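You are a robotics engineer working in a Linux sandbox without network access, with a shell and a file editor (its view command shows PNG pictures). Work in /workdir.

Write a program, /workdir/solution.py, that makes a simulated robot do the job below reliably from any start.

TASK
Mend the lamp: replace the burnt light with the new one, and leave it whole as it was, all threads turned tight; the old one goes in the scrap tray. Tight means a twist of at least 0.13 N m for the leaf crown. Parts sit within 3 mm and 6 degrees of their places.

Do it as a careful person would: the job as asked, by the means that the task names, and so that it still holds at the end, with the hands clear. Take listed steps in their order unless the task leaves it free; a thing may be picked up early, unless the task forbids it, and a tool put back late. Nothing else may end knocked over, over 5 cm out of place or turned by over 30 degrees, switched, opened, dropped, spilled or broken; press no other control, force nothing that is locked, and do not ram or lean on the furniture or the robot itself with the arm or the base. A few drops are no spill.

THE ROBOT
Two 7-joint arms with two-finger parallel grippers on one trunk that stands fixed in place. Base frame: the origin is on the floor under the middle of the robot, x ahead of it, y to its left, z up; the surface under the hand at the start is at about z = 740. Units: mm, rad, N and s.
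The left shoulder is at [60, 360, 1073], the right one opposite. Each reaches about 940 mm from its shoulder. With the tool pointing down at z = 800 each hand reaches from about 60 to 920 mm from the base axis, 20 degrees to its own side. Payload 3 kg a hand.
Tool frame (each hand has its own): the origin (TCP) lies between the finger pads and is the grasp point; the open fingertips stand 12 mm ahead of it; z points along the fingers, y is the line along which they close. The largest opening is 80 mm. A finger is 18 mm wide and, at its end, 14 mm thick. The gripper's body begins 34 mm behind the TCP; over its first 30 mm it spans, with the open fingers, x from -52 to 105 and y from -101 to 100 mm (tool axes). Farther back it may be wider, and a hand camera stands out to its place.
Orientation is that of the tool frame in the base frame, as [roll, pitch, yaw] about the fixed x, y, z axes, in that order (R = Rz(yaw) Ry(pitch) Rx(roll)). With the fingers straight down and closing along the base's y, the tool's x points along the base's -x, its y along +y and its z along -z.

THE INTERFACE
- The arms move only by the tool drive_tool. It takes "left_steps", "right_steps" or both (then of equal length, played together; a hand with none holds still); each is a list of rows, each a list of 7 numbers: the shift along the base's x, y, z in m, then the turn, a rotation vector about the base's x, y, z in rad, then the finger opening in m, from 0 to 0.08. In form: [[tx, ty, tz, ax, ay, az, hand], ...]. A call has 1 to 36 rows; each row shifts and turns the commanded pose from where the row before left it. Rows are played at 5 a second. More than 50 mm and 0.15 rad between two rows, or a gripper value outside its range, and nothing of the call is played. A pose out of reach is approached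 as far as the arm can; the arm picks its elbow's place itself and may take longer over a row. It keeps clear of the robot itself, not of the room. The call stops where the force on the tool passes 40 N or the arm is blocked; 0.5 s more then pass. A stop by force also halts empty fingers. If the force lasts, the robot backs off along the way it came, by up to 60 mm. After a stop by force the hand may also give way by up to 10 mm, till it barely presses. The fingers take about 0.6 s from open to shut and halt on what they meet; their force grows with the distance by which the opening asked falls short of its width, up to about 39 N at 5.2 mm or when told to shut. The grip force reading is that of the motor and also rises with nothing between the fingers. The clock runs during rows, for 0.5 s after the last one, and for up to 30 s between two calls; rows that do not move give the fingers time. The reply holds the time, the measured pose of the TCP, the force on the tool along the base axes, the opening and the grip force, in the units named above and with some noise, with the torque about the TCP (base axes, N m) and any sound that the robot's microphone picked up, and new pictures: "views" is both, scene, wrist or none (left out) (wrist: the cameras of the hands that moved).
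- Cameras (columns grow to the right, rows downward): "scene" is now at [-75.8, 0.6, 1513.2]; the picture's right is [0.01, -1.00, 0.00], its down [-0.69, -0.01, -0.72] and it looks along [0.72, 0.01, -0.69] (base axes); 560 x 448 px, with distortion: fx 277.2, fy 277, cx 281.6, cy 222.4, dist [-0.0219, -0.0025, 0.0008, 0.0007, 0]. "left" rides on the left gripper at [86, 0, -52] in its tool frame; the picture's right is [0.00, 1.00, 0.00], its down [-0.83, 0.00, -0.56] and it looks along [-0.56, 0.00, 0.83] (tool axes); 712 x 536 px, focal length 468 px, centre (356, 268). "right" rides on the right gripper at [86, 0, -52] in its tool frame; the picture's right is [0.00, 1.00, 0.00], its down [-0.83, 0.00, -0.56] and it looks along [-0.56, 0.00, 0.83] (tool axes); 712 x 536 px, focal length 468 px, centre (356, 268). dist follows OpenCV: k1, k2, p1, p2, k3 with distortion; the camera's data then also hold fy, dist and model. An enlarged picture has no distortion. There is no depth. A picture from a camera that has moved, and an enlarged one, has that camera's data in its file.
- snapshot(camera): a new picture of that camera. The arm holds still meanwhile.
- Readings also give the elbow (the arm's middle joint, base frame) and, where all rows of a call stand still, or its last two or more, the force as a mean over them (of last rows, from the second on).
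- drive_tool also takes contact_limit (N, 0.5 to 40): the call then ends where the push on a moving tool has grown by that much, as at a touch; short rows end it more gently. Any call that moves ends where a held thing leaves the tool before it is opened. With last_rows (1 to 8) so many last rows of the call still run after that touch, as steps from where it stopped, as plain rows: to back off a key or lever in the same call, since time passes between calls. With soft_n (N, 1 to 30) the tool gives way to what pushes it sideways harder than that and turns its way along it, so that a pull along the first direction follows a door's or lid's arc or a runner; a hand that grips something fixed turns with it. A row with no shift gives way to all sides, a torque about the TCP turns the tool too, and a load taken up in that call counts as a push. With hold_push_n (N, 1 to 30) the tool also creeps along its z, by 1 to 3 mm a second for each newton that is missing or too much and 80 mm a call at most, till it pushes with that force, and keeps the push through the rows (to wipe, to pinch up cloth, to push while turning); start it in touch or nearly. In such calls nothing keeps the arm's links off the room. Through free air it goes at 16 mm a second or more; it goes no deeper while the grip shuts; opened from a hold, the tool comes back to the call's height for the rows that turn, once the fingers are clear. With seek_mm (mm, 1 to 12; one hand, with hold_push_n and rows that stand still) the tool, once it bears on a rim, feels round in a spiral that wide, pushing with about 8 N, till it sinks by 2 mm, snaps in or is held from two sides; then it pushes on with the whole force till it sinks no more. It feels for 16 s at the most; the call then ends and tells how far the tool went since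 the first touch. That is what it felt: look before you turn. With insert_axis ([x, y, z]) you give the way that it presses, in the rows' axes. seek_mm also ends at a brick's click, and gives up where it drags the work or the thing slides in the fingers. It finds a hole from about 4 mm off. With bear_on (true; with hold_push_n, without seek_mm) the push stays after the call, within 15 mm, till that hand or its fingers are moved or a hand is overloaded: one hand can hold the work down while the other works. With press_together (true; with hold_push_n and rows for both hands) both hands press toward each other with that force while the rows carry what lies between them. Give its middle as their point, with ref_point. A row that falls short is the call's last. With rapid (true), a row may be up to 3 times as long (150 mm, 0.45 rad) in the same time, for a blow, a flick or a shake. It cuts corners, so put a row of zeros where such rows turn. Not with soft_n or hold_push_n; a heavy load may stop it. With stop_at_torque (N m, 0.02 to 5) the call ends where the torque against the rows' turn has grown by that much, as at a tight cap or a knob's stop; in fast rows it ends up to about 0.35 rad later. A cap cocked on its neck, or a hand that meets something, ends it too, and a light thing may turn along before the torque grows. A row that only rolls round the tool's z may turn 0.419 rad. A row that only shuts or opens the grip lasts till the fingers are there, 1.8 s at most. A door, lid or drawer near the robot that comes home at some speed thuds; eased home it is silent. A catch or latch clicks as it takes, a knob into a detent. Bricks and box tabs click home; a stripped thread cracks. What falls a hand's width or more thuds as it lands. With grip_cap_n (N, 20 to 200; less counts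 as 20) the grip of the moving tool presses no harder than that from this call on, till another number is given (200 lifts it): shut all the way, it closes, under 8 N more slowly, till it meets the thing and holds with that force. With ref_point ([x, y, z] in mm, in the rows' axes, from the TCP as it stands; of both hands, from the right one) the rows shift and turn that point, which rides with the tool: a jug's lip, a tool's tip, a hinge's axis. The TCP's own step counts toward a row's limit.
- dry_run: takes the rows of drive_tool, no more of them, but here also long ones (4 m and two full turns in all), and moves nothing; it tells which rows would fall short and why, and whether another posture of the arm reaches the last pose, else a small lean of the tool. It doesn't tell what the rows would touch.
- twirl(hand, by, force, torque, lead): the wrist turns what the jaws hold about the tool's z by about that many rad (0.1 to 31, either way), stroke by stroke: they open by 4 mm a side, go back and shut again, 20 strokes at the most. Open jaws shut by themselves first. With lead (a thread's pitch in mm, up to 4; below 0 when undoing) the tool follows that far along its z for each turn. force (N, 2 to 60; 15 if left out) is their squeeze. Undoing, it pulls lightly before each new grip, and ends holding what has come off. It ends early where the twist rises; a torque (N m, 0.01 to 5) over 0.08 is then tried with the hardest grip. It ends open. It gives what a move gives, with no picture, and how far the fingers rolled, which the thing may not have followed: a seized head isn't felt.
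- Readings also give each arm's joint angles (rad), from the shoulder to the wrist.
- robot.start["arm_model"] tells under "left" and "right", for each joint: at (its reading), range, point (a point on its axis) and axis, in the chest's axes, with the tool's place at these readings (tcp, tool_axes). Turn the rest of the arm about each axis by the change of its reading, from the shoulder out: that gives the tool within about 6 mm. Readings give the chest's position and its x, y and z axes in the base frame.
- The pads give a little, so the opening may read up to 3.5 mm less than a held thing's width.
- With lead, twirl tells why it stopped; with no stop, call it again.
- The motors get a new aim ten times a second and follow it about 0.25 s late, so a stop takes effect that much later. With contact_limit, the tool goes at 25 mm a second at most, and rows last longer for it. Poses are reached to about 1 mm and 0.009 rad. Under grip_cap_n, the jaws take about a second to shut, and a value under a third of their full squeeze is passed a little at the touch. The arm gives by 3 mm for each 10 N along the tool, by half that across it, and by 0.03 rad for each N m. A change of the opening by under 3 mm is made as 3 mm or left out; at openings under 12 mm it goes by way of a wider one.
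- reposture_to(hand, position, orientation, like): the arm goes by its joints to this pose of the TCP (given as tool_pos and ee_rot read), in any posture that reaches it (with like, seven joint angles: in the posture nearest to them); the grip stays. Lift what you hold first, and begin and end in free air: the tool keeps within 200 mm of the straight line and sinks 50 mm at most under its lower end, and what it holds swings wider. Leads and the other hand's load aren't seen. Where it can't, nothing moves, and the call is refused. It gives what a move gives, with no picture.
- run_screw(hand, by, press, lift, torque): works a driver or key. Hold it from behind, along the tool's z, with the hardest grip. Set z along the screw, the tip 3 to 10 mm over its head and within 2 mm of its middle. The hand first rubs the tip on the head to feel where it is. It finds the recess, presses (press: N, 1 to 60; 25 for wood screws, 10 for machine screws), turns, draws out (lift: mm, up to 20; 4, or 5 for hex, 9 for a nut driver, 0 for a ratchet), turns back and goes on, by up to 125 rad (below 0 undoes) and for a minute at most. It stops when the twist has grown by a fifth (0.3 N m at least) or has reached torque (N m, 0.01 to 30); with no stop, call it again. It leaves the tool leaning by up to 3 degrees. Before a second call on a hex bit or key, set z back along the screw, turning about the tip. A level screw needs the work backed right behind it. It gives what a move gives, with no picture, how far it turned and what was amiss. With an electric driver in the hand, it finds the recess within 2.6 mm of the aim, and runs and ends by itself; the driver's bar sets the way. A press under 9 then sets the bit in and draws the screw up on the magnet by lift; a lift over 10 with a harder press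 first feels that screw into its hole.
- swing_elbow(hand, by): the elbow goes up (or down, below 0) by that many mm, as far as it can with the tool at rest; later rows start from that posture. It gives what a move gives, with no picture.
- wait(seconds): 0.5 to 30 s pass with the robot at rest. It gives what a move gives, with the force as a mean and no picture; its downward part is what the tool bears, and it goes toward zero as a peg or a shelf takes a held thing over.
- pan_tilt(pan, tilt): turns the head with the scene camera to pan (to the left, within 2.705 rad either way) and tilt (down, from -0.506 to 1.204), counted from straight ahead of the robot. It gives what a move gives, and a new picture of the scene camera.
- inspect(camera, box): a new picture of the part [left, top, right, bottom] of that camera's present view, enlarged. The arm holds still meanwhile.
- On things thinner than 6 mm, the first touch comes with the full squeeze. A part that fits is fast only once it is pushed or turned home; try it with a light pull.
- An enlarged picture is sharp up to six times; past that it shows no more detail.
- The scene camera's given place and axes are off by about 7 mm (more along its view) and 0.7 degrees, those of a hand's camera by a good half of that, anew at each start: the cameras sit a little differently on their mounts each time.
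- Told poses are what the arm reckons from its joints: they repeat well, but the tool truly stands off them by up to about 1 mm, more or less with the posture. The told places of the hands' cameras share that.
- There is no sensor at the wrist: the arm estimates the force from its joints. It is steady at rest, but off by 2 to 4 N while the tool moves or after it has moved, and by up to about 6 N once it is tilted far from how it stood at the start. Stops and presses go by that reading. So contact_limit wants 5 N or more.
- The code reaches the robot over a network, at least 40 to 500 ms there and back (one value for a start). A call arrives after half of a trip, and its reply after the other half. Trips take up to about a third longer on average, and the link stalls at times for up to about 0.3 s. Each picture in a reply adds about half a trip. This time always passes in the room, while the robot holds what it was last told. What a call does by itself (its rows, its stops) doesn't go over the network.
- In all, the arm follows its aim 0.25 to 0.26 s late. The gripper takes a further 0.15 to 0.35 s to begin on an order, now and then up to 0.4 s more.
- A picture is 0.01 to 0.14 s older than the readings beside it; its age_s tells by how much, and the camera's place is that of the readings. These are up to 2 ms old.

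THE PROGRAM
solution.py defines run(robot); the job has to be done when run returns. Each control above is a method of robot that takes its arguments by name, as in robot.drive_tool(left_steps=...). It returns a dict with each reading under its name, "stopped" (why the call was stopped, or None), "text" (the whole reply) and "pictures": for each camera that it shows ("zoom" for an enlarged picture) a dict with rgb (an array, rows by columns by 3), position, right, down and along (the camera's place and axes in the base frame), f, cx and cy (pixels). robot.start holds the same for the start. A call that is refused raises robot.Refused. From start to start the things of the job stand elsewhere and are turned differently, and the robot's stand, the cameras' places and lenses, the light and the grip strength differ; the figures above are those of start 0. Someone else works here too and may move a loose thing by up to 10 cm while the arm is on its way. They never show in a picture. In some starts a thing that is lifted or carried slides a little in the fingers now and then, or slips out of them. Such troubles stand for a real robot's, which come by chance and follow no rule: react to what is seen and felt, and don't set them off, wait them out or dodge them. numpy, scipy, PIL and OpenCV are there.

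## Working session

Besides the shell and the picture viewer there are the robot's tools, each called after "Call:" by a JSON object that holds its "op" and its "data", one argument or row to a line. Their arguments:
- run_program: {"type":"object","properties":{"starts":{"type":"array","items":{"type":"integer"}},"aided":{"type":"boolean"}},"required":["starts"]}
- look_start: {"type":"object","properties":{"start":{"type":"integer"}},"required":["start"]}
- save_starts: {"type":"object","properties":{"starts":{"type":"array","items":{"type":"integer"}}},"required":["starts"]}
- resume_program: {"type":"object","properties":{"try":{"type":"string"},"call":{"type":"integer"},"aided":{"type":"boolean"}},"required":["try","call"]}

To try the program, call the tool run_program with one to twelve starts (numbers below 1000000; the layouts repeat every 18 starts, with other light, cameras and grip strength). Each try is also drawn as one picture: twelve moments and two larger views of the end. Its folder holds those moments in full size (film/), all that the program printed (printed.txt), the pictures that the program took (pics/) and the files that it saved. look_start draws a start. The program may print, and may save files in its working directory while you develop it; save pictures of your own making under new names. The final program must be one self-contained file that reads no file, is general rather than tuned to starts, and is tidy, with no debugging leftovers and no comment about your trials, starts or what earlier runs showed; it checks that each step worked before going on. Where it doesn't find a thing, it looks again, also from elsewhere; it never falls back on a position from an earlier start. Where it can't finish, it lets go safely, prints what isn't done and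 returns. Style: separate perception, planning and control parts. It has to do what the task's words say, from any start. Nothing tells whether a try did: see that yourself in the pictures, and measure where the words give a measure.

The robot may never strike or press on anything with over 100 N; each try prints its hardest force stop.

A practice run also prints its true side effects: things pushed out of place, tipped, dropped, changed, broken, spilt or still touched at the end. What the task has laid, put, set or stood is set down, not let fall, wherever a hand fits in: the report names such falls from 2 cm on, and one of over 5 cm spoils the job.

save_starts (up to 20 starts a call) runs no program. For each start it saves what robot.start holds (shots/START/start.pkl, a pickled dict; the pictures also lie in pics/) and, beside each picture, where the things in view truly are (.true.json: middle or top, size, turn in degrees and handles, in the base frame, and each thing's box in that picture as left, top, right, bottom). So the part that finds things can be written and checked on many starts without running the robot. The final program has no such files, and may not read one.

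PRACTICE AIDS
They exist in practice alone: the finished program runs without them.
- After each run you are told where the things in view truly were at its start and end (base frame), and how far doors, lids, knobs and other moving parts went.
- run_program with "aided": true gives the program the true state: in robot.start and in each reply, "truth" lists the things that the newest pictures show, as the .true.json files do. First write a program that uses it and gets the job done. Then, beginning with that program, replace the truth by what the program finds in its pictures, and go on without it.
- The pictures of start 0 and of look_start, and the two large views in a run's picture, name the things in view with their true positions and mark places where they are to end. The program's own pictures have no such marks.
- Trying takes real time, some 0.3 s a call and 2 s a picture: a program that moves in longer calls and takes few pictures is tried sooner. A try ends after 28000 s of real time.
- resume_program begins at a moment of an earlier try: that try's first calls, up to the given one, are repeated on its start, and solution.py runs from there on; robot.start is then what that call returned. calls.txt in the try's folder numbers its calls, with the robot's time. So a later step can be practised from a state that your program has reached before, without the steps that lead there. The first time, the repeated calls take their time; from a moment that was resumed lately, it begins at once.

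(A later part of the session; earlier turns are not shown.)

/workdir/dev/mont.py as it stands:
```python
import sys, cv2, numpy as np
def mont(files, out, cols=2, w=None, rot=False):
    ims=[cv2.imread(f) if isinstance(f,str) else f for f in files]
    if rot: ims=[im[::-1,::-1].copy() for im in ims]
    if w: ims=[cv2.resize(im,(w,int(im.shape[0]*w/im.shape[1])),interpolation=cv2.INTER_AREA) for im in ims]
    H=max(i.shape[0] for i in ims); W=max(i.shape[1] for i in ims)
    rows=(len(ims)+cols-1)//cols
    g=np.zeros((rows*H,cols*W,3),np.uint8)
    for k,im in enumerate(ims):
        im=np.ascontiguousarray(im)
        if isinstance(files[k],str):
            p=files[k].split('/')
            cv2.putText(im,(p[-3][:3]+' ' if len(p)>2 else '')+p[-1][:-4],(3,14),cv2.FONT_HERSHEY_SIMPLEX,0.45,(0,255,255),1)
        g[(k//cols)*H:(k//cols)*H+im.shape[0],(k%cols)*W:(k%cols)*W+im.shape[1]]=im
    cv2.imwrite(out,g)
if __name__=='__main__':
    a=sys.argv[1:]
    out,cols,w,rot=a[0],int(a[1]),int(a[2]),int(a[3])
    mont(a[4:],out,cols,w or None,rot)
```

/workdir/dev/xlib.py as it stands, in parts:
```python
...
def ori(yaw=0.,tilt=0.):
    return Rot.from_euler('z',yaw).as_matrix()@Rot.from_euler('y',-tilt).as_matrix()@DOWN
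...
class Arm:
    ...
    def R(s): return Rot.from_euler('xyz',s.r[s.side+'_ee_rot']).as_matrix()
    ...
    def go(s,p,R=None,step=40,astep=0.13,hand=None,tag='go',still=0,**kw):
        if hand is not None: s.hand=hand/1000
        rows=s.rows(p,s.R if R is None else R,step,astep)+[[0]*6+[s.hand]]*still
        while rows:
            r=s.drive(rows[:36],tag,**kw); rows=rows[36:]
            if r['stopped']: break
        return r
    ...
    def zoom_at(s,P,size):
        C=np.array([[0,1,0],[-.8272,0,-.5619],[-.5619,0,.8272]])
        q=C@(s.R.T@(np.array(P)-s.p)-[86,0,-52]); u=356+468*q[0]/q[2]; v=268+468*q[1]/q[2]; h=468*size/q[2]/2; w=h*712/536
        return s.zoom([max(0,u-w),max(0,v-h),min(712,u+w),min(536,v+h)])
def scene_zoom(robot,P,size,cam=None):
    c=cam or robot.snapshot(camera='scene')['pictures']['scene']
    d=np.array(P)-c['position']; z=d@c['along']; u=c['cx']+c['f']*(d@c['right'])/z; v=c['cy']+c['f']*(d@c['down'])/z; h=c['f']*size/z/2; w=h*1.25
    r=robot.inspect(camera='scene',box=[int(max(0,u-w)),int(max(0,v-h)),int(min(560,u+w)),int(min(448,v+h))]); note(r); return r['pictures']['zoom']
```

View /workdir/pics/m.png

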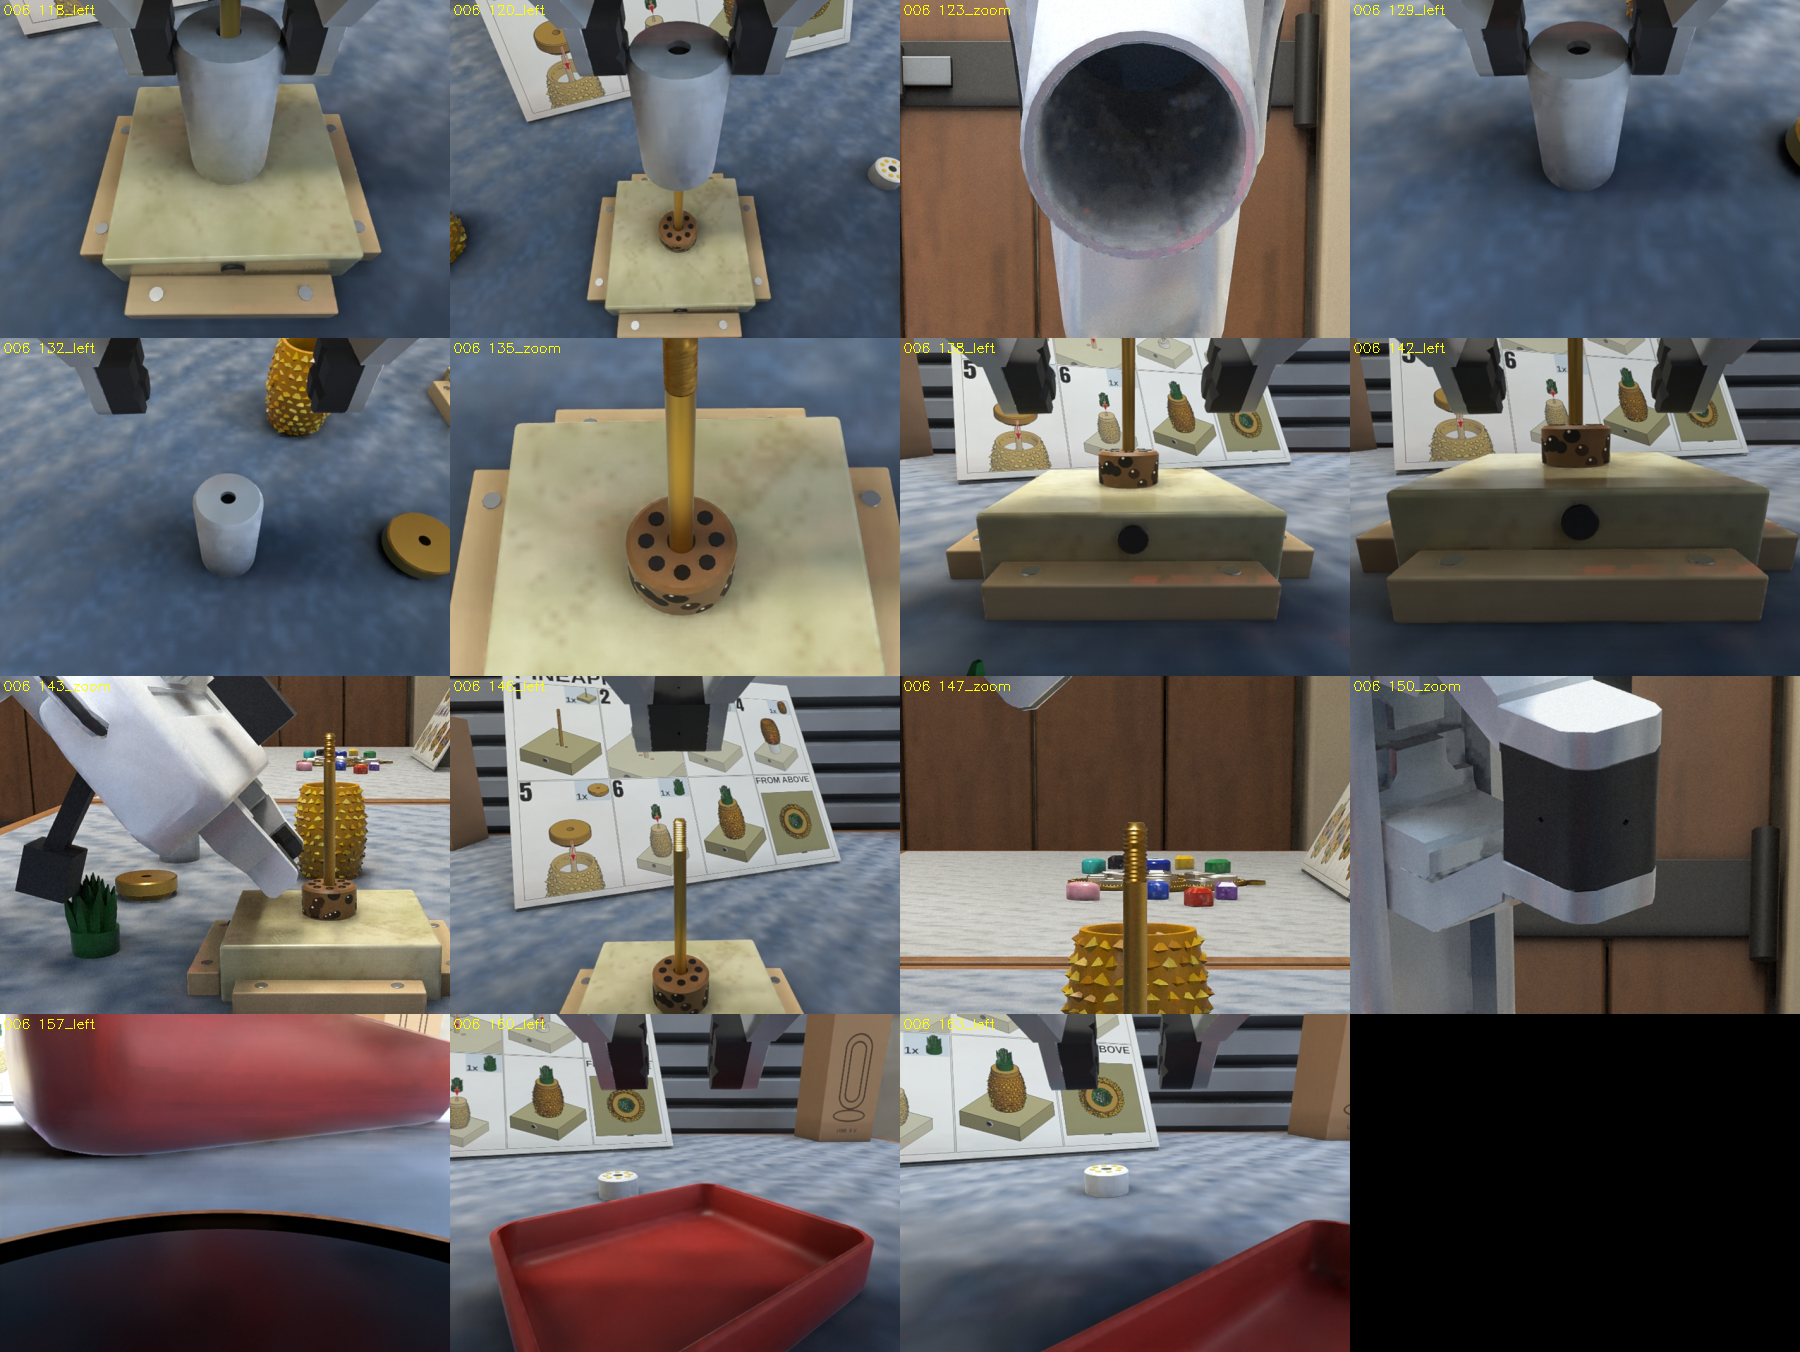

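```bash
cd /workdir && cat > dev/e5.py <<'EOF'
def run(robot):
    L=Arm(robot,'left'); R=Arm(robot,'right')
    P=np.array([520,120,950.])
    R.go([520,-170,1020],ori(np.pi/2,0.97))
    out=[]
    for yaw in [0,-np.pi/2,np.pi/2]:
        L.go(P,ori(0,0)); L.go(P,ori(yaw,0),hand=28)
        z=R.zoom_at(P+[-20 if yaw==0 else 0,0,55],180)
        out.append((z,L.p,L.R,R.p,R.R))
    L.go(P,ori(0,0))
    L.go(P+[0,0,40],Rot.from_euler('x',-1.5).as_matrix()@ori(0,0))
    z=R.zoom_at(L.p,200); out.append((z,L.p,L.R,R.p,R.R))
    pickle.dump(out,open('hand.pkl','wb'))
    r=robot.dry_run(left_steps=[[0.6,0,0,0,0,0,0.03]]); print(r)
    r=robot.dry_run(left_steps=[[0.01,0,0,0,0,0,0.03]]); print(r)
EOF
cat dev/xlib.py dev/e5.py > solution.py
```

```text
(no output)
```

Call:
{"op": "run_program", "data": {
  "starts": [3]
}}

```text
start 3: the program ran to its end; ended at 23 s after 15 calls; force stops 0; side effects: none; picture: runs/007_start3/film.png
truly, at the start (base frame, mm): citrine shade middle [785.0, 10.0, 804.0], turned -90.0 degrees; brass collar middle [785.0, 10.0, 842.0], turned -90.0 degrees; new light middle [649.0, -51.0, 748.0], turned 151.0 degrees; leaf crown middle [785.0, 10.0, 871.0], turned -90.0 degrees; scrap tray top [761.0, -230.0, 744.0], turned -56.0 degrees
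truly, at the end (base frame, mm): citrine shade middle [785.0, 10.0, 804.0], turned -90.0 degrees; brass collar middle [785.0, 10.0, 842.0], turned -90.0 degrees; new light middle [649.0, -51.0, 748.0], turned 151.0 degrees; leaf crown middle [785.0, 10.0, 871.0], turned -90.0 degrees; scrap tray top [761.0, -230.0, 744.0], turned -56.0 degrees; scrap tray middle [761.0, -230.0, 751.0], turned -56.0 degrees; marble lamp foot middle [785.0, 10.0, 800.0], turned -90.0 degrees
3.4 r go [520.5, -169.8, 1020.8] [3.14, 0.972, -1.571] F [0.5, -3.1, -0.7] M [0.31, -0.04, 0.11] gap 80.0 0.1 
5.3 l go [520.2, 120.0, 949.6] [3.14, 0.0, -3.138] F [-1.2, 0.1, 1.1] M [0.01, -0.06, -0.09] gap 80.0 0.1 
6.6 l go [520.3, 120.1, 950.0] [-3.142, 0.0, 3.134] F [-1.2, -0.3, 1.0] M [0.02, -0.15, -0.04] gap 28.4 0.0 
7.5 l go [520.3, 120.1, 950.0] [-3.141, 0.0, -3.14] F [-1.4, -0.3, 0.5] M [0.01, -0.16, 0.02] gap 28.4 0.1 
10.6 l go [520.2, 119.1, 950.4] [-3.138, 0.0, 1.571] F [-0.8, -0.2, 1.1] M [0.02, -0.13, -0.07] gap 28.4 0.0 
13.8 l go [520.4, 121.3, 950.6] [-3.141, 0.001, -3.136] F [-0.4, 0.2, -0.1] M [0.03, -0.08, -0.05] gap 28.4 0.1 
17.0 l go [520.1, 120.3, 950.6] [-3.14, 0.0, -1.573] F [-1.1, 0.0, 0.6] M [0.06, -0.01, 0.09] gap 28.4 0.0 
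20.2 l go [519.8, 119.2, 950.7] [3.136, 0.002, 3.138] F [-1.9, -1.4, -0.1] M [0.2, -0.22, -0.02] gap 28.4 0.0 
23.2 l go [519.8, 120.6, 990.0] [-1.641, -0.004, 3.136] F [2.5, 1.0, 2.1] M [0.23, -0.08, -0.29] gap 28.4 0.1 
{'stopped': None, 'text': 'left hand would fall short: row 1 (row 1: the arm is stretched; short by 258.0 mm and 0.0 rad; no clear posture reaches the last pose from here)', 'left hand would fall short': 'row 1 (row 1: the arm is stretched; short by 258.0 mm and 0.0 rad; no clear posture reaches the last pose from here)', 'pictures': {}}
{'stopped': None, 'text': 'every row is in reach', 'every row is in reach': '', 'pictures': {}}
```

```bash
cd /workdir; cat > dev/v5.py <<'EOF'
import pickle,numpy as np,cv2,glob,sys
sys.path.insert(0,'dev')
from mont import mont
out=pickle.load(open(glob.glob('runs/007*/hand.pkl')[0],'rb'))
ims=[]
for i,(z,p,R,_,_) in enumerate(out):
    im=np.ascontiguousarray(z['rgb'][::-1,::-1,::-1]); H,W=im.shape[:2]
    def pr(t):
        d=p+R@np.array(t,float)-z['position']; w=d@z['along']
        return (int(W-1-(z['cx']+z['f']*(d@z['right'])/w)),int(H-1-(z['cy']+z['f']*(d@z['down'])/w)))
    if i==0: f=lambda a,b:(a,0,b)
    elif i==1: f=lambda a,b:(-45,a,b)
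    elif i==2: f=lambda a,b:(86,a,b)
    else: f=lambda a,b:(a,b+50,-34)
    for a in range(-120,121,20):
        cv2.line(im,pr(f(a,-140)),pr(f(a,20)),(0,255,0),1); cv2.putText(im,str(a),pr(f(a,-10)),0,0.4,(0,255,255),1)
    for b in range(-140,21,20):
        cv2.line(im,pr(f(-120,b)),pr(f(120,b)),(0,255,0),1); cv2.putText(im,str(b+(50 if i==3 else 0)),pr(f(55,b)),0,0.4,(255,255,0),1)
    ims.append(im)
mont(ims,'pics/m.png',2)
EOF
python3 dev/v5.py
```

```text
(no output)
```

View /workdir/pics/m.png

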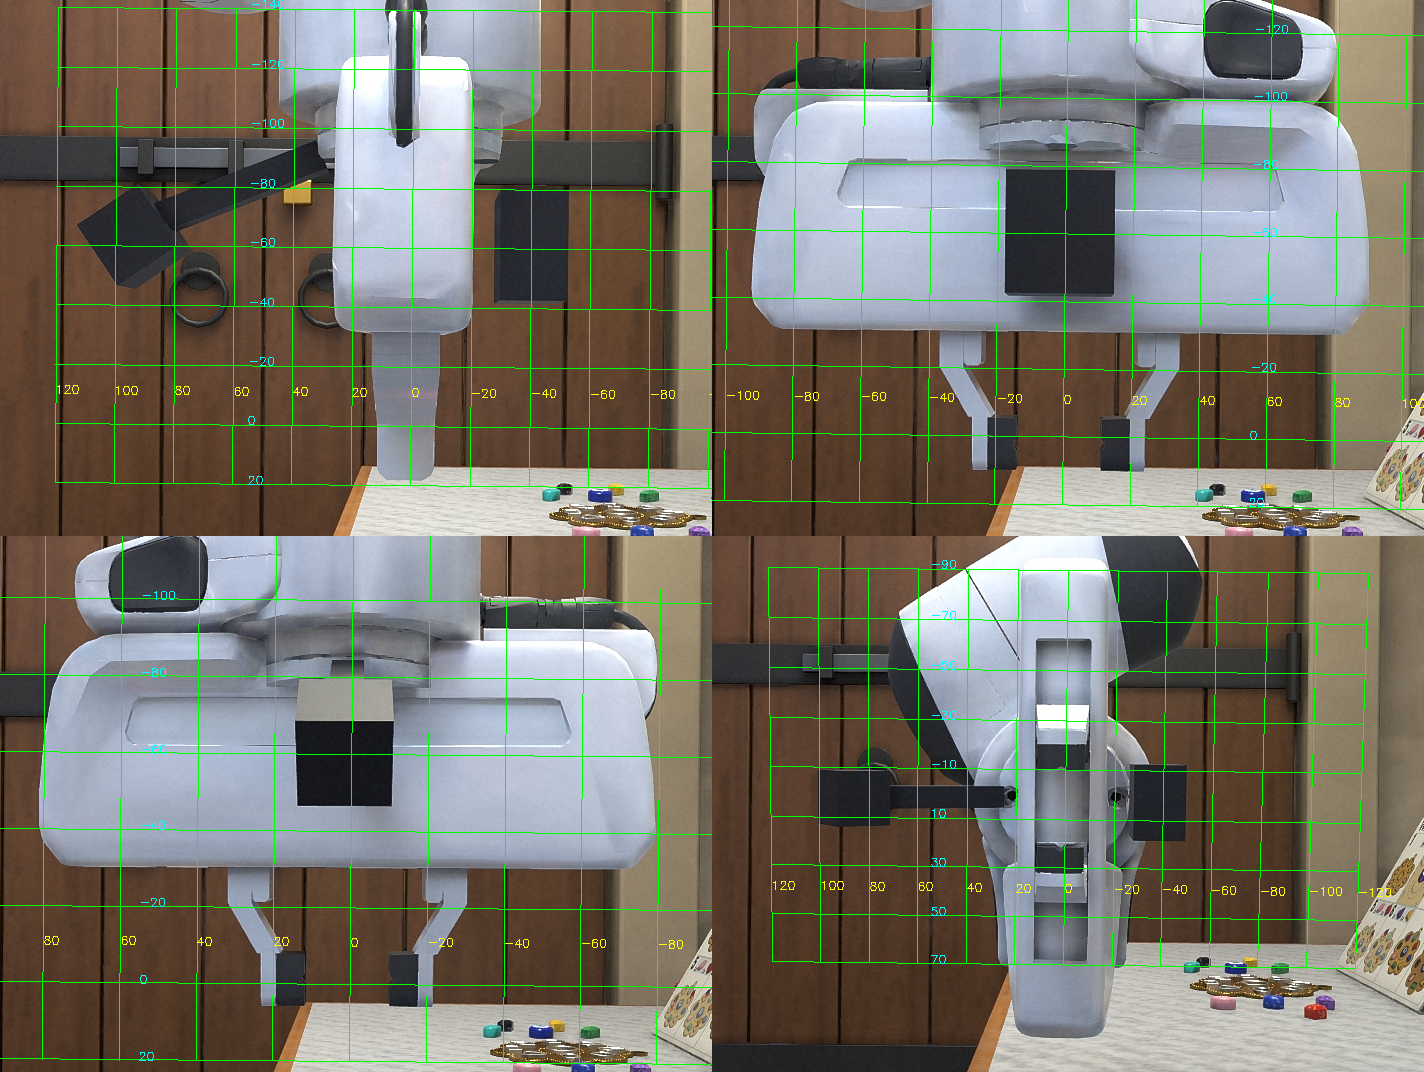

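```bash
cd /workdir && cat > dev/a1.py <<'EOF'
import numpy as np, cv2, pickle, time
from scipy.spatial.transform import Rotation as Rot
def aim(az,lean):
    return (Rot.from_euler('z',az)*Rot.from_euler('y',-lean)).as_matrix()@np.diag([1.,-1,-1])
TR={}; LOG=[]
def note(r):
    for t in r.get('truth',[]) or []:
        if 'centre' in t: TR[t['name']]=t
def tr(*names):
    for k,t in TR.items():
        if not names or any(n in k for n in names): print('   T',k,t['centre'],t['yaw'],t['tilt'],t['foot_top_z'])
SKIP=('tool_pos','ee_rot','wrist_force','moment','finger_gap','grip_force','joint angles','elbow','chest','head pan','clock','joints allow','mean force')
LEAN=0.64
class Arm:
    def __init__(s,robot,side):
        s.robot,s.side=robot,side; s.r=robot.start; note(s.r)
        s.sg=1 if side=='left' else -1
        s.sh=np.array([60,360*s.sg]); s.hand=0.08; s.az=np.pi*s.sg
    def radial(s,p): return np.arctan2(p[1]-s.sh[1],p[0]-s.sh[0])
    def dist(s,p): return np.hypot(p[1]-s.sh[1],p[0]-s.sh[0])
    @property
    def p(s): return np.array(s.r[s.side+'_tool_pos'])
    @property
    def R(s): return Rot.from_euler('xyz',s.r[s.side+'_ee_rot']).as_matrix()
    @property
    def gap(s): return s.r[s.side+'_finger_gap']
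    @property
    def q(s):
        R=s.R; az=np.arctan2(R[0,1],-R[1,1]); ref=s.radial(s.p)+s.sg*(np.pi+s.r[s.side+'_joint angles'][6])
        az+=2*np.pi*np.round((ref-az)/2/np.pi)
        return np.array([*s.p,az,np.arctan2(R[2,0],-R[2,2])])
    def upd(s,r,tag=''):
        s.r=r; note(r); S=s.side
        extra=[l[:130] for l in r['text'].split('\n') if not any(k in l.split(':')[0] for k in SKIP)]
        print(f"{r['clock']:.1f} {S[0]} {tag}",np.round(s.q,3).tolist(),'F',r[S+'_wrist_force'],'M',r[S+'_moment'],'gap',r[S+'_finger_gap'],r[S+'_grip_force'],extra or '')
        return r
    def drive(s,rows,tag='',**kw):
        while rows:
            r=s.upd(s.robot.drive_tool(**{s.side+'_steps':rows[:36]},**kw),tag); rows=rows[36:]
            if r['stopped']: break
        return r
    def go(s,*qs,step=45,hand=None,tag='go',**kw):
        if hand is not None: s.hand=hand/1000
        rows=[]; q0=s.q; R0=s.R
        for q in qs:
            d=np.array(q,float)-q0
            n=int(max(1,np.ceil(np.linalg.norm(d[:3])/step),np.ceil(np.hypot(*d[3:])/0.135)))
            for i in range(n):
                R1=aim(*(q0+d*(i+1)/n)[3:]); w=Rot.from_matrix(R1@R0.T).as_rotvec(); R0=R1
                rows.append([*map(float,d[:3]/n/1000),*map(float,w),float(s.hand)])
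            q0=q0+d
        return s.drive(rows,tag,**kw)
    def shift(s,d,step=45,tag='shift',**kw):
        d=np.array(d,float); n=int(max(1,np.ceil(np.linalg.norm(d)/step)))
        return s.drive([[*map(float,d/n/1000),0,0,0,s.hand]]*n,tag,**kw)
    def settle(s,p):
        for i in range(4):
            e=np.array(p[:3])-s.p
            if np.hypot(*e[:2])<0.3: break
            s.shift(e*0.8,tag='settle')
    def grip(s,w,n=1,**kw):
        s.hand=w/1000
        return s.drive([[0]*6+[s.hand]]*n,'grip',**kw)
    def snap(s,tag):
        r=s.robot.snapshot(camera=s.side); note(r); s.keep(tag,r['pictures'][s.side],r.get('truth'))
    def keep(s,tag,pic,truth):
        pic=dict(pic); pic['rgb']=cv2.imencode('.png',pic['rgb'])[1]
        LOG.append(dict(tag=tag,side=s.side,pic=pic,p=s.p,R=s.R,gap=s.gap,truth=truth))
def up(q,dz): return np.array(q,float)+[0,0,dz,0,0]
def at(q,z): q=np.array(q,float); q[2]=z; return q
def gq(xy,z,az,lean,back=0): return np.array([xy[0]-back*np.cos(az),xy[1]-back*np.sin(az),z,az,lean])
#        seat z, grip height, width, back
P={'brass collar':(835,18,42,1),'citrine shade':(768,58,54,2),'frosted diffuser':(768,59,34,3),'burnt light':(768,17,28,3),'new light':(768,17,28,3),'leaf crown':(849,17,27,0)}
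def pick(A,name,xy,z0,az,lean,clear):
    _,h,w,back=P[name]
    for k in range(3):
        q=gq(xy,z0+h,az,lean,back); hov=max(q[2]+50,880 if z0>745 else 0)
        A.go(at(A.q,max(A.p[2],930)),at(q,930),at(q,hov),hand=min(80,w+24)); A.snap('hover '+name); tr(name)
        if z0>745 or np.hypot(*(np.array(TR[name]['centre'][:2])-xy))<1.5: break
        xy=np.array(TR[name]['centre'][:2]); print('MOVED',name)
    A.go(q,step=5,contact_limit=7); A.settle(q); A.snap('open '+name)
    A.grip(0); A.snap('shut '+name); tr(name); off=A.q-gq(xy,0,0,0); off[2]-=z0
    A.shift([0,0,clear-z0],step=8); A.snap('lifted '+name); tr(name)
    return off
def park(A,name,xy,z0,off):
    q=off+[*xy,z0,0,0]
    A.go(at(q,A.p[2]),up(q,10)); A.snap('carried '+name); tr(name); A.settle(up(q,10))
    A.shift([0,0,-13],step=1.5,contact_limit=5,tag='touch'); xy=A.p[:2]-off[:2]
    A.grip(min(80,P[name][2]+16)); A.shift([0,0,50]); A.snap('parked '+name); tr(name)
    return xy
def seat(A,name,xy,off,depth=None):
    q=off+[*xy,P[name][0],0,0]; top=off+[*xy,868,0,0]
    A.go(at(A.q,top[2]+6),up(top,6),top); A.settle(top); A.snap('over '+name); tr(name)
    A.shift([0,0,-18],step=2,contact_limit=6,tag='enter')
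    if name=='leaf crown': return
    A.shift([0,0,q[2]-3-A.p[2]],step=3,contact_limit=6,tag='seat'); A.snap('down '+name); tr(name)
    A.grip(min(80,P[name][2]+16)); A.go(at(A.q,max(880,A.p[2]+50)),step=15); A.snap('seated '+name); tr(name)
def strokes(A,n,sign,q,span=4.8):
    m=12; lead=1.0
    for i in range(n):
        turn=[[0,0,sign*lead*span/m/2/np.pi/1000,0,0,sign*span/m,0.0]]*m
        r=A.drive([[0]*7]+turn,'stroke',**({'stop_at_torque':0.25} if sign<0 else {}))
        A.hand=0.04
        if r['stopped']: return
        A.drive([[0]*6+[0.04]]+[[0,0,0,0,0,-sign*span/m,0.04]]*m,'back')
def job(robot):
    L=Arm(robot,'left'); R=Arm(robot,'right')
    for A in (L,R): A.keep('start',robot.start['pictures'][A.side],robot.start['truth'])
    c=np.array(TR['leaf crown']['centre'][:2]); rad=L.radial(c)
    R.go([430,-430,1080,-np.pi,0])
    b=c-90*np.array([np.cos(rad),np.sin(rad)])
    L.go([*b,1000,rad+np.pi,0]); L.snap('cal')
    for k in range(2):
        L.drive([[0,0,0,0,0,-np.pi/8,0.08]]*4); L.snap('cal')
    L.go([*(b+[0,110]),980,rad,LEAN]); L.snap('cal')
    L.go([*(b+[20,-110]),980,rad,LEAN]); L.snap('cal')
    az0=rad-0.2
    q=gq(c,866,az0,0)
    L.go(at(q,960),at(q,920),hand=50); L.snap('hover leaf crown'); L.go(q,step=10); L.settle(q); L.snap('open leaf crown')
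    strokes(L,6,1,q); L.snap('loose leaf crown'); tr('crown')
    L.upd(robot.twirl(hand='left',by=-20,force=30,lead=-1.0),'twirl'); L.grip(0); L.snap('off leaf crown'); tr('crown')
    off=L.q-gq(c,0,0,0); off[2]-=TR['leaf crown']['foot_top_z'][0]; off[:2]=0
    L.shift([0,0,15],step=5); L.snap('lifted leaf crown')
    u=np.array([np.cos(rad),np.sin(rad)]); v=np.array([-u[1],u[0]])
    spot={'leaf crown':c-170*u+60*v,'brass collar':c-130*u+190*v,'citrine shade':c-10*u+170*v,'frosted diffuser':c-60*u+310*v}
    off[3:]=rad+np.pi,0
    spot['leaf crown']=park(L,'leaf crown',spot['leaf crown'],740,off)
    for name in ['brass collar','citrine shade','frosted diffuser']:
        off=pick(L,name,c,P[name][0],rad,LEAN,870)
        spot[name]=park(L,name,spot[name],740,off)
    off=pick(L,'burnt light',c,768,rad,LEAN,870)
    t=np.array(TR['scrap tray']['centre'][:2]); t=L.sh+(t-L.sh)*min(1,885/L.dist(t)); off[3]=L.radial(t)
    L.go(off+[*t,870,0,0]); L.snap('tray'); tr('tray')
    t=np.array(TR['scrap tray']['centre'][:2]); t=L.sh+(t-L.sh)*min(1,885/L.dist(t))
    park(L,'burnt light',t,744,off)
    spot['new light']=np.array(TR['new light']['centre'][:2])
    for name in ['new light','frosted diffuser','citrine shade','brass collar']:
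        off=pick(L,name,spot[name],740,rad,LEAN,790)
        seat(L,name,c,off)
    off=pick(L,'leaf crown',spot['leaf crown'],740,rad+4.7,0,790)
    seat(L,'leaf crown',c,off); L.snap('down leaf crown'); tr('crown')
    strokes(L,5,-1,q); L.snap('screwed leaf crown'); tr('crown')
    L.upd(robot.twirl(hand='left',by=25,force=30,lead=1.0,torque=0.2),'twirl'); L.snap('tight leaf crown'); tr()
    L.hand=0.06; L.shift([0,0,70]); L.snap('end')
def run(robot):
    try: job(robot)
    finally: pickle.dump(LOG,open('log.pkl','wb'))
EOF
cp dev/a1.py solution.py; python3 -c "
import pickle,numpy as np
for s in range(0,18,2):
    d=pickle.load(open(f'shots/{s}/start.pkl','rb'))
    print([(k,v['rgb'].shape[:2],v['f'],v['cx'],v['cy'],'dist' in v) for k,v in d['pictures'].items()],np.round(d['pictures']['left']['position']-d['left_tool_pos'],1),d['pictures']['left']['along'])
"
```

```text
[('scene', (448, 560), 277.2, 281.6, 222.4, True), ('right', (536, 712), 467.7, 356.0, 268.0, False), ('left', (536, 712), 467.7, 356.0, 268.0, False)] [-86.5   0.   53. ] [ 0.5618 -0.0011 -0.8273]
[('scene', (448, 560), 240.6, 281.6, 222.4, True), ('right', (536, 712), 467.7, 356.0, 268.0, False), ('left', (536, 712), 467.7, 356.0, 268.0, False)] [-86.4   0.2  52.9] [ 5.622e-01  2.000e-04 -8.270e-01]
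[('scene', (448, 560), 273.8, 281.6, 222.4, True), ('right', (536, 712), 467.7, 356.0, 268.0, False), ('left', (536, 712), 467.7, 356.0, 268.0, False)] [-86.6   0.   53. ] [ 0.5637  0.0022 -0.826 ]
[('scene', (448, 560), 235.0, 281.6, 222.4, True), ('right', (536, 712), 467.7, 356.0, 268.0, False), ('left', (536, 712), 467.7, 356.0, 268.0, False)] [-86.4   0.4  53.2] [ 5.615e-01 -5.000e-04 -8.275e-01]
[('scene', (448, 560), 239.8, 281.6, 222.4, True), ('right', (536, 712), 467.7, 356.0, 268.0, False), ('left', (536, 712), 467.7, 356.0, 268.0, False)] [-86.5   0.4  53.2] [ 5.625e-01  1.000e-04 -8.268e-01]
[('scene', (448, 560), 256.3, 281.6, 222.4, True), ('right', (536, 712), 467.7, 356.0, 268.0, False), ('left', (536, 712), 467.7, 356.0, 268.0, False)] [-86.4   0.3  53.5] [ 0.5619 -0.0009 -0.8272]
[('scene', (448, 560), 274.0, 281.6, 222.4, True), ('right', (536, 712), 467.7, 356.0, 268.0, False), ('left', (536, 712), 467.7, 356.0, 268.0, False)] [-86.4   0.2  52.8] [ 5.632e-01  3.000e-04 -8.263e-01]
[('scene', (448, 560), 280.8, 281.6, 222.4, True), ('right', (536, 712), 467.7, 356.0, 268.0, False), ('left', (536, 712), 467.7, 356.0, 268.0, False)] [-85.6   0.6  51.7] [ 5.635e-01 -5.000e-04 -8.261e-01]
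[('scene', (448, 560), 252.9, 281.6, 222.4, True), ('right', (536, 712), 467.7, 356.0, 268.0, False), ('left', (536, 712), 467.7, 356.0, 268.0, False)] [-86.4   0.   53.1] [ 5.620e-01  4.000e-04 -8.272e-01]
```

Call:
{"op": "run_program", "data": {
  "starts": [0,11,6,7],
  "aided": true
}}

```text
start 0: the program ran to its end; ended at 367 s after 260 calls; force stops 5, the hardest at 48 N; side effects: pine foot was pushed out of place; picture: runs/008_start0/film.png
truly, at the start (base frame, mm): citrine shade middle [735.0, 210.0, 804.0], turned -90.0 degrees; brass collar middle [735.0, 210.0, 842.0], turned -90.0 degrees; new light middle [622.0, 158.0, 748.0], turned 0.0 degrees; leaf crown middle [735.0, 210.0, 871.0], turned -90.0 degrees; scrap tray top [725.0, -40.0, 744.0], turned -90.0 degrees; scrap tray middle [725.0, -40.0, 751.0], turned -90.0 degrees
truly, at the end (base frame, mm): frosted diffuser middle [798.0, 149.0, 764.0], turned -180.0 degrees; citrine shade middle [724.0, 238.0, 768.0], turned -88.0 degrees; brass collar middle [703.0, 191.0, 750.0], turned 93.0 degrees; new light middle [768.0, 208.0, 748.0], turned -60.0 degrees; leaf crown middle [757.0, 174.0, 760.0], turned 4.0 degrees; burnt light middle [729.0, -43.0, 799.0], turned -107.0 degrees; pineapple lamp leaflet middle [944.0, 321.0, 873.0], turned -85.0 degrees; marble lamp foot middle [729.0, -43.0, 822.0], turned -108.0 degrees; scrap tray middle [726.0, -41.0, 751.0], turned -90.0 degrees
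.0, 873.0] -47.0 0 [850.0, 895.0]
330.0 l stroke [735.1, 211.1, 866.0, -0.309, -0.004] F [-0.4, -0.6, -0.7] M [0.09, -0.02, -0.12] gap 26.7 39.1 ['stops so far: 5, the hardest at 48 N']
333.6 l back [735.2, 209.9, 865.5, 4.489, 0.0] F [-0.1, -0.4, -0.1] M [0.21, 0.1, 0.15] gap 39.7 0.1 ['stops so far: 5, the hardest at 48 N']
337.1 l stroke [735.4, 210.6, 864.8, -0.328, 0.0] F [0.4, -0.5, -0.3] M [0.18, 0.18, 0.13] gap 0.0 30.9 ['stops so far: 5, the hardest at 48 N']
340.7 l back [735.1, 211.1, 864.5, 4.487, -0.003] F [0.3, -1.1, -0.7] M [0.17, 0.12, 0.11] gap 39.9 0.0 ['stops so far: 5, the hardest at 48 N']
344.4 l stroke [734.7, 210.6, 863.4, -0.326, 0.0] F [-0.1, -0.2, 0.9] M [0.15, 0.12, 0.1] gap 0.0 30.5 ['stops so far: 5, the hardest at 48 N']
348.0 l back [734.5, 210.7, 863.2, 4.493, -0.003] F [-0.2, -0.3, 0.3] M [0.03, -0.03, 0.07] gap 39.9 0.1 ['stops so far: 5, the hardest at 48 N']
351.8 l stroke [734.5, 209.8, 861.9, -0.323, 0.0] F [0.3, -0.5, 0.1] M [0.16, 0.05, 0.03] gap 0.0 29.3 ['stops so far: 5, the hardest at 48 N']
355.3 l back [734.6, 210.6, 861.4, 4.491, 0.002] F [0.5, -0.8, 0.1] M [0.14, 0.1, 0.09] gap 39.9 0.1 ['stops so far: 5, the hardest at 48 N']
359.3 l stroke [734.7, 211.2, 860.4, -0.328, 0.0] F [-0.1, -0.8, 0.8] M [0.31, 0.11, 0.04] gap 0.0 30.0 ['stops so far: 5, the hardest at 48 N']
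362.9 l back [735.1, 211.6, 860.8, 4.485, -0.002] F [-0.1, 0.1, -0.1] M [0.11, 0.14, 0.03] gap 39.9 0.0 ['stops so far: 5, the hardest at 48 N']
   T leaf crown [757.0, 174.0, 760.0] 4.0 68 [734.0, 787.0]
366.2 l twirl [735.0, 211.2, 860.7, 4.48, -0.003] F [0.2, -0.3, -0.6] M [0.14, 0.1, 0.03] gap 0.0 12.6 ['stops so far: 5, the hardest at 48 N', 'fingers rolled: 0.0', 'strokes: 0', 'stopped: the jaws are shut, and hold nothing']
   T citrine shade [724.0, 238.0, 768.0] -88.0 90 [729.0, 807.0]
   T brass collar [703.0, 191.0, 750.0] 93.0 12 [739.0, 761.0]
   T new light [768.0, 208.0, 748.0] -60.0 0 [740.0, 755.0]
   T leaf crown [757.0, 174.0, 760.0] 4.0 68 [734.0, 787.0]
   T scrap tray [726.0, -41.0, 751.0] -90.0 0 [740.0, 762.0]
   T marble lamp foot [729.0, -43.0, 822.0] -108.0 0 [762.0, 881.0]
   T pineapple lamp leaflet [944.0, 321.0, 873.0] -85.0 0 [740.0, 1005.0]
   T frosted diffuser [798.0, 149.0, 764.0] -180.0 106 [733.0, 796.0]
   T burnt light [729.0, -43.0, 799.0] -107.0 0 [791.0, 807.0]
367.3 l shift [734.6, 210.4, 930.9, 4.478, 0.0] F [0.7, -0.9, -0.6] M [0.24, 0.16, 0.02] gap 59.8 0.1 ['stops so far: 5, the hardest at 48 N']

start 11: the program ran to its end; ended at 442 s after 241 calls; force stops 4, the hardest at 63 N; side effects: pine foot was pushed out of place; picture: runs/008_start11/film.png
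truly, at the start (base frame, mm): citrine shade middle [785.0, 10.0, 804.0], turned -90.0 degrees; brass collar middle [785.0, 10.0, 842.0], turned -90.0 degrees; new light middle [654.0, -220.0, 748.0], turned -146.0 degrees; leaf crown middle [785.0, 10.0, 871.0], turned -90.0 degrees; scrap tray top [807.0, -127.0, 744.0], turned -109.0 degrees; marble lamp foot middle [785.0, 10.0, 800.0], turned -90.0 degrees
truly, at the end (base frame, mm): frosted diffuser middle [751.0, 22.0, 757.0], turned 180.0 degrees; citrine shade middle [582.0, 195.0, 767.0], turned 178.0 degrees; brass collar middle [820.0, 15.0, 754.0], turned -71.0 degrees; new light middle [773.0, -26.0, 748.0], turned 67.0 degrees; leaf crown middle [795.0, 44.0, 754.0], turned -55.0 degrees; burnt light middle [809.0, -126.0, 799.0], turned -98.0 degrees; marble lamp foot middle [809.0, -126.0, 822.0], turned -98.0 degrees; scrap tray middle [811.0, -130.0, 751.0], turned -109.0 degrees; pineapple lamp leaflet middle [1024.0, 22.0, 873.0], turned -88.0 degrees
.0] -42.0 1 [850.0, 895.0]
396.8 l stroke [785.2, 9.3, 867.8, -0.543, -0.002] F [2.0, -1.0, -0.2] M [0.22, 0.28, 0.06] gap 25.9 40.9 ['stops so far: 4, the hardest at 63 N']
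400.5 l back [784.8, 9.7, 866.6, 4.251, -0.005] F [1.3, -1.0, 2.1] M [0.12, 0.26, -0.04] gap 39.9 0.0 ['heard: thud', 'stops so far: 4, the hardest at 63 N']
406.2 l stroke [784.5, 9.8, 865.8, -0.557, -0.007] F [1.5, -1.6, 1.4] M [0.35, 0.25, -0.14] gap 0.0 31.8 ['stops so far: 4, the hardest at 63 N']
410.1 l back [784.6, 8.6, 867.4, 4.25, -0.005] F [0.0, -0.5, 1.2] M [0.08, 0.01, -0.14] gap 39.9 0.1 ['stops so far: 4, the hardest at 63 N']
415.7 l stroke [785.0, 9.4, 865.3, -0.553, -0.002] F [0.1, -1.2, 0.0] M [0.19, 0.22, 0.05] gap 0.0 31.7 ['stops so far: 4, the hardest at 63 N']
419.6 l back [784.8, 9.8, 864.7, 4.255, -0.004] F [0.0, -0.9, 0.5] M [0.24, 0.07, 0.02] gap 39.9 0.0 ['stops so far: 4, the hardest at 63 N']
423.6 l stroke [785.0, 9.9, 864.5, -0.557, -0.002] F [0.5, -2.6, 1.2] M [0.48, 0.0, 0.03] gap 0.0 31.3 ['stops so far: 4, the hardest at 63 N']
427.4 l back [784.9, 9.5, 863.4, 4.255, -0.005] F [0.8, -1.7, 1.1] M [0.35, 0.04, -0.02] gap 39.9 0.0 ['stops so far: 4, the hardest at 63 N']
431.4 l stroke [785.0, 9.4, 862.7, -0.557, -0.002] F [1.8, -0.4, 0.1] M [0.17, 0.14, 0.01] gap 0.0 31.2 ['stops so far: 4, the hardest at 63 N']
435.5 l back [784.5, 9.2, 862.8, 4.248, -0.005] F [0.0, -0.8, 0.0] M [0.2, 0.13, -0.03] gap 39.9 0.0 ['stops so far: 4, the hardest at 63 N']
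   T leaf crown [795.0, 44.0, 754.0] -55.0 89 [734.0, 773.0]
439.6 l twirl [784.7, 9.7, 862.6, 4.246, -0.007] F [0.2, -1.0, 0.0] M [0.2, 0.15, -0.03] gap 0.0 7.9 ['stops so far: 4, the hardest at 63 N', 'fingers rolled: 0.0', 'strokes: 0', 'stopped: the jaws are shut, and hold nothing']
   T citrine shade [582.0, 195.0, 767.0] 178.0 90 [728.0, 806.0]
   T brass collar [820.0, 15.0, 754.0] -71.0 160 [738.0, 770.0]
   T new light [773.0, -26.0, 748.0] 67.0 0 [740.0, 755.0]
   T leaf crown [795.0, 44.0, 754.0] -55.0 89 [734.0, 773.0]
   T marble lamp foot [809.0, -126.0, 822.0] -98.0 0 [762.0, 881.0]
   T scrap tray [811.0, -130.0, 751.0] -109.0 0 [740.0, 762.0]
   T pineapple lamp leaflet [1024.0, 22.0, 873.0] -88.0 0 [740.0, 1005.0]
   T frosted diffuser [751.0, 22.0, 757.0] 180.0 90 [735.0, 780.0]
   T burnt light [809.0, -126.0, 799.0] -98.0 0 [791.0, 807.0]
441.6 l shift [784.4, 10.2, 932.4, 4.246, -0.007] F [-0.5, -2.9, 1.0] M [0.39, -0.12, -0.11] gap 60.2 0.1 ['stops so far: 4, the hardest at 63 N']

start 6: the program ran to its end; ended at 468 s after 239 calls; force stops 4, the hardest at 58 N; side effects: pine foot was pushed out of place; picture: runs/008_start6/film.png
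truly, at the start (base frame, mm): citrine shade middle [635.0, 160.0, 804.0], turned -90.0 degrees; brass collar middle [635.0, 160.0, 842.0], turned -90.0 degrees; new light middle [523.0, 114.0, 748.0], turned 66.0 degrees; leaf crown middle [635.0, 160.0, 871.0], turned -90.0 degrees; scrap tray top [519.0, -16.0, 744.0], turned -107.0 degrees; scrap tray middle [519.0, -16.0, 751.0], turned -107.0 degrees; marble lamp foot middle [635.0, 160.0, 800.0], turned -90.0 degrees
truly, at the end (base frame, mm): citrine shade middle [635.0, 160.0, 776.0], turned -108.0 degrees; brass collar middle [636.0, 161.0, 814.0], turned -94.0 degrees; new light middle [523.0, 114.0, 748.0], turned 66.0 degrees; leaf crown middle [635.0, 161.0, 843.0], turned -6.0 degrees; burnt light middle [522.0, -18.0, 799.0], turned -112.0 degrees; marble lamp foot middle [522.0, -18.0, 822.0], turned -113.0 degrees; scrap tray middle [520.0, -14.0, 751.0], turned -108.0 degrees; pineapple lamp leaflet middle [904.0, 232.0, 873.0], turned -87.0 degrees
94.0, 273.0, 812.0] -45.0 0 [790.0, 835.0]
375.8 l go [634.6, 159.5, 884.6, 4.365, -0.005] F [1.0, -1.6, 0.1] M [0.25, 0.03, 0.02] gap 26.7 32.2 ['stops so far: 4, the hardest at 58 N']
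376.8 l settle [635.0, 160.1, 884.4, 4.365, -0.005] F [-1.2, -0.2, 1.0] M [0.13, -0.13, 0.02] gap 26.7 32.0 ['stops so far: 4, the hardest at 58 N']
   T leaf crown [635.0, 160.0, 890.0] -44.0 0 [868.0, 913.0]
379.9 l enter [635.0, 159.8, 866.9, 4.365, -0.005] F [-1.0, 0.3, -0.4] M [-0.06, 0.0, -0.03] gap 26.7 31.6 ['stops so far: 4, the hardest at 58 N']
   T leaf crown [635.0, 160.0, 873.0] -44.0 0 [850.0, 895.0]
384.1 l stroke [634.8, 157.8, 866.2, -0.426, -0.007] F [-1.3, -0.1, -1.9] M [0.12, -0.05, 0.15] gap 26.7 32.4 ['stops so far: 4, the hardest at 58 N']
387.9 l back [635.5, 160.3, 865.4, 4.372, -0.009] F [-0.4, 1.7, 1.2] M [-0.12, -0.1, -0.01] gap 39.7 0.0 ['stops so far: 4, the hardest at 58 N']
392.3 l stroke [634.9, 158.6, 864.7, -0.433, -0.007] F [-0.2, 0.4, 1.5] M [0.1, -0.03, -0.04] gap 26.4 31.8 ['stops so far: 4, the hardest at 58 N']
396.1 l back [634.9, 159.4, 864.6, 4.375, -0.004] F [0.0, -0.7, -0.9] M [0.23, -0.05, -0.1] gap 40.3 0.1 ['stops so far: 4, the hardest at 58 N']
400.6 l stroke [634.9, 160.1, 864.0, 1.204, -0.004] F [-2.1, 0.6, 0.0] M [0.18, -0.16, 0.03] gap 26.4 32.1 ['stops so far: 4, the hardest at 58 N', 'stopped in row 11 (left hand): the torque grew by the amount asked; the commanded pose is now the measured one']
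   T leaf crown [635.0, 159.0, 844.0] -54.0 0 [821.0, 866.0]
465.0 l twirl [634.5, 159.8, 863.5, -1.088, -0.005] F [-0.9, -0.2, -0.4] M [0.05, -0.1, -0.04] gap 41.2 0.1 ['stops so far: 4, the hardest at 58 N', 'fingers rolled: 17.977', 'strokes: 7']
   T citrine shade [635.0, 160.0, 776.0] -108.0 0 [740.0, 812.0]
   T brass collar [636.0, 161.0, 814.0] -94.0 0 [807.0, 821.0]
   T new light [523.0, 114.0, 748.0] 66.0 0 [740.0, 755.0]
   T leaf crown [635.0, 161.0, 843.0] -6.0 0 [821.0, 866.0]
   T scrap tray [520.0, -14.0, 751.0] -108.0 0 [740.0, 762.0]
   T marble lamp foot [522.0, -18.0, 822.0] -113.0 0 [762.0, 881.0]
   T pineapple lamp leaflet [904.0, 232.0, 873.0] -87.0 0 [740.0, 1005.0]
   T frosted diffuser [635.0, 160.0, 770.0] -107.0 0 [740.0, 801.0]
   T burnt light [522.0, -18.0, 799.0] -112.0 0 [791.0, 807.0]
   T lamp box [1045.0, 700.0, 852.0] -88.0 0 [740.0, 965.0]
467.3 l shift [634.3, 159.4, 933.0, -1.088, -0.005] F [-0.4, 0.9, -0.1] M [-0.01, -0.05, 0.02] gap 60.1 0.1 ['stops so far: 4, the hardest at 58 N']

start 7: the program ran to its end; ended at 363 s after 245 calls; force stops 5, the hardest at 52 N; side effects: pine foot was pushed out of place; picture: runs/008_start7/film.png
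truly, at the start (base frame, mm): citrine shade middle [685.0, 10.0, 804.0], turned -90.0 degrees; brass collar middle [685.0, 10.0, 842.0], turned -90.0 degrees; new light middle [596.0, 124.0, 748.0], turned -78.0 degrees; leaf crown middle [685.0, 10.0, 871.0], turned -90.0 degrees; scrap tray top [675.0, -240.0, 744.0], turned -90.0 degrees; marble lamp foot middle [685.0, 10.0, 800.0], turned -90.0 degrees; scrap tray middle [675.0, -240.0, 751.0], turned -90.0 degrees
truly, at the end (base frame, mm): 
567.0, 145.0, 762.0] -46.0 0 [740.0, 785.0]
322.1 l stroke [684.3, 10.2, 865.0, -0.602, 0.002] F [2.1, -0.2, -0.2] M [-0.02, 0.43, 0.08] gap 25.7 39.5 ['stops so far: 5, the hardest at 52 N']
325.6 l back [684.6, 10.1, 864.6, 4.201, 0.002] F [1.3, 0.5, -0.3] M [0.1, 0.42, -0.06] gap 39.8 0.1 ['stops so far: 5, the hardest at 52 N']
330.2 l stroke [684.6, 9.8, 864.9, -0.612, -0.002] F [1.5, 0.6, 0.6] M [-0.05, 0.33, -0.05] gap 0.0 30.4 ['stops so far: 5, the hardest at 52 N']
334.0 l back [684.9, 10.7, 864.1, 4.199, -0.0] F [1.2, 1.7, 0.7] M [-0.25, 0.35, -0.15] gap 40.0 0.0 ['stops so far: 5, the hardest at 52 N']
339.3 l stroke [684.5, 10.8, 862.7, -0.613, 0.002] F [-0.4, 0.6, 1.1] M [-0.09, 0.19, -0.01] gap 0.0 31.1 ['stops so far: 5, the hardest at 52 N']
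342.9 l back [685.2, 11.2, 862.6, 4.196, -0.0] F [0.7, 1.0, 0.2] M [-0.06, 0.19, 0.02] gap 40.0 0.0 ['stops so far: 5, the hardest at 52 N']
346.7 l stroke [685.0, 10.7, 861.5, -0.611, -0.002] F [1.3, 0.9, -0.3] M [-0.13, 0.31, 0.02] gap 0.0 30.3 ['stops so far: 5, the hardest at 52 N']
350.5 l back [684.5, 10.3, 861.5, 4.195, 0.001] F [0.8, -0.6, 0.0] M [0.12, 0.22, -0.05] gap 40.0 0.1 ['stops so far: 5, the hardest at 52 N']
354.4 l stroke [684.6, 10.9, 860.8, -0.612, 0.006] F [-0.1, -0.1, 0.1] M [0.02, 0.23, -0.04] gap 0.0 31.3 ['stops so far: 5, the hardest at 52 N']
358.2 l back [684.8, 10.3, 860.6, 4.196, -0.003] F [0.2, 0.4, 0.1] M [0.0, 0.1, -0.08] gap 40.0 0.1 ['stops so far: 5, the hardest at 52 N']
   T leaf crown [567.0, 145.0, 762.0] -46.0 0 [740.0, 785.0]
361.7 l twirl [684.8, 10.2, 860.7, 4.192, -0.002] F [1.8, 0.2, 0.5] M [0.09, 0.32, 0.0] gap 0.0 3.5 ['stops so far: 5, the hardest at 52 N', 'fingers rolled: 0.0', 'strokes: 0', 'stopped: the jaws are shut, and hold nothing']
   T citrine shade [578.0, 60.0, 778.0] -156.0 179 [741.0, 814.0]
   T brass collar [664.0, 239.0, 747.0] -83.0 0 [740.0, 754.0]
   T new light [688.0, -5.0, 748.0] -77.0 0 [740.0, 755.0]
   T leaf crown [567.0, 145.0, 762.0] -46.0 0 [740.0, 785.0]
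   T marble lamp foot [678.0, -244.0, 822.0] -104.0 0 [762.0, 881.0]
   T scrap tray [676.0, -241.0, 751.0] -90.0 0 [740.0, 762.0]
   T pineapple lamp leaflet [942.0, 84.0, 873.0] -80.0 0 [740.0, 1005.0]
   T frosted diffuser [720.0, 32.0, 763.0] 3.0 78 [735.0, 791.0]
   T burnt light [678.0, -243.0, 799.0] -105.0 0 [791.0, 807.0]
363.3 l shift [685.0, 10.8, 930.4, 4.192, 0.004] F [1.2, 0.6, 0.7] M [0.05, 0.33, -0.02] gap 60.1 0.1 ['stops so far: 5, the hardest at 52 N']
```

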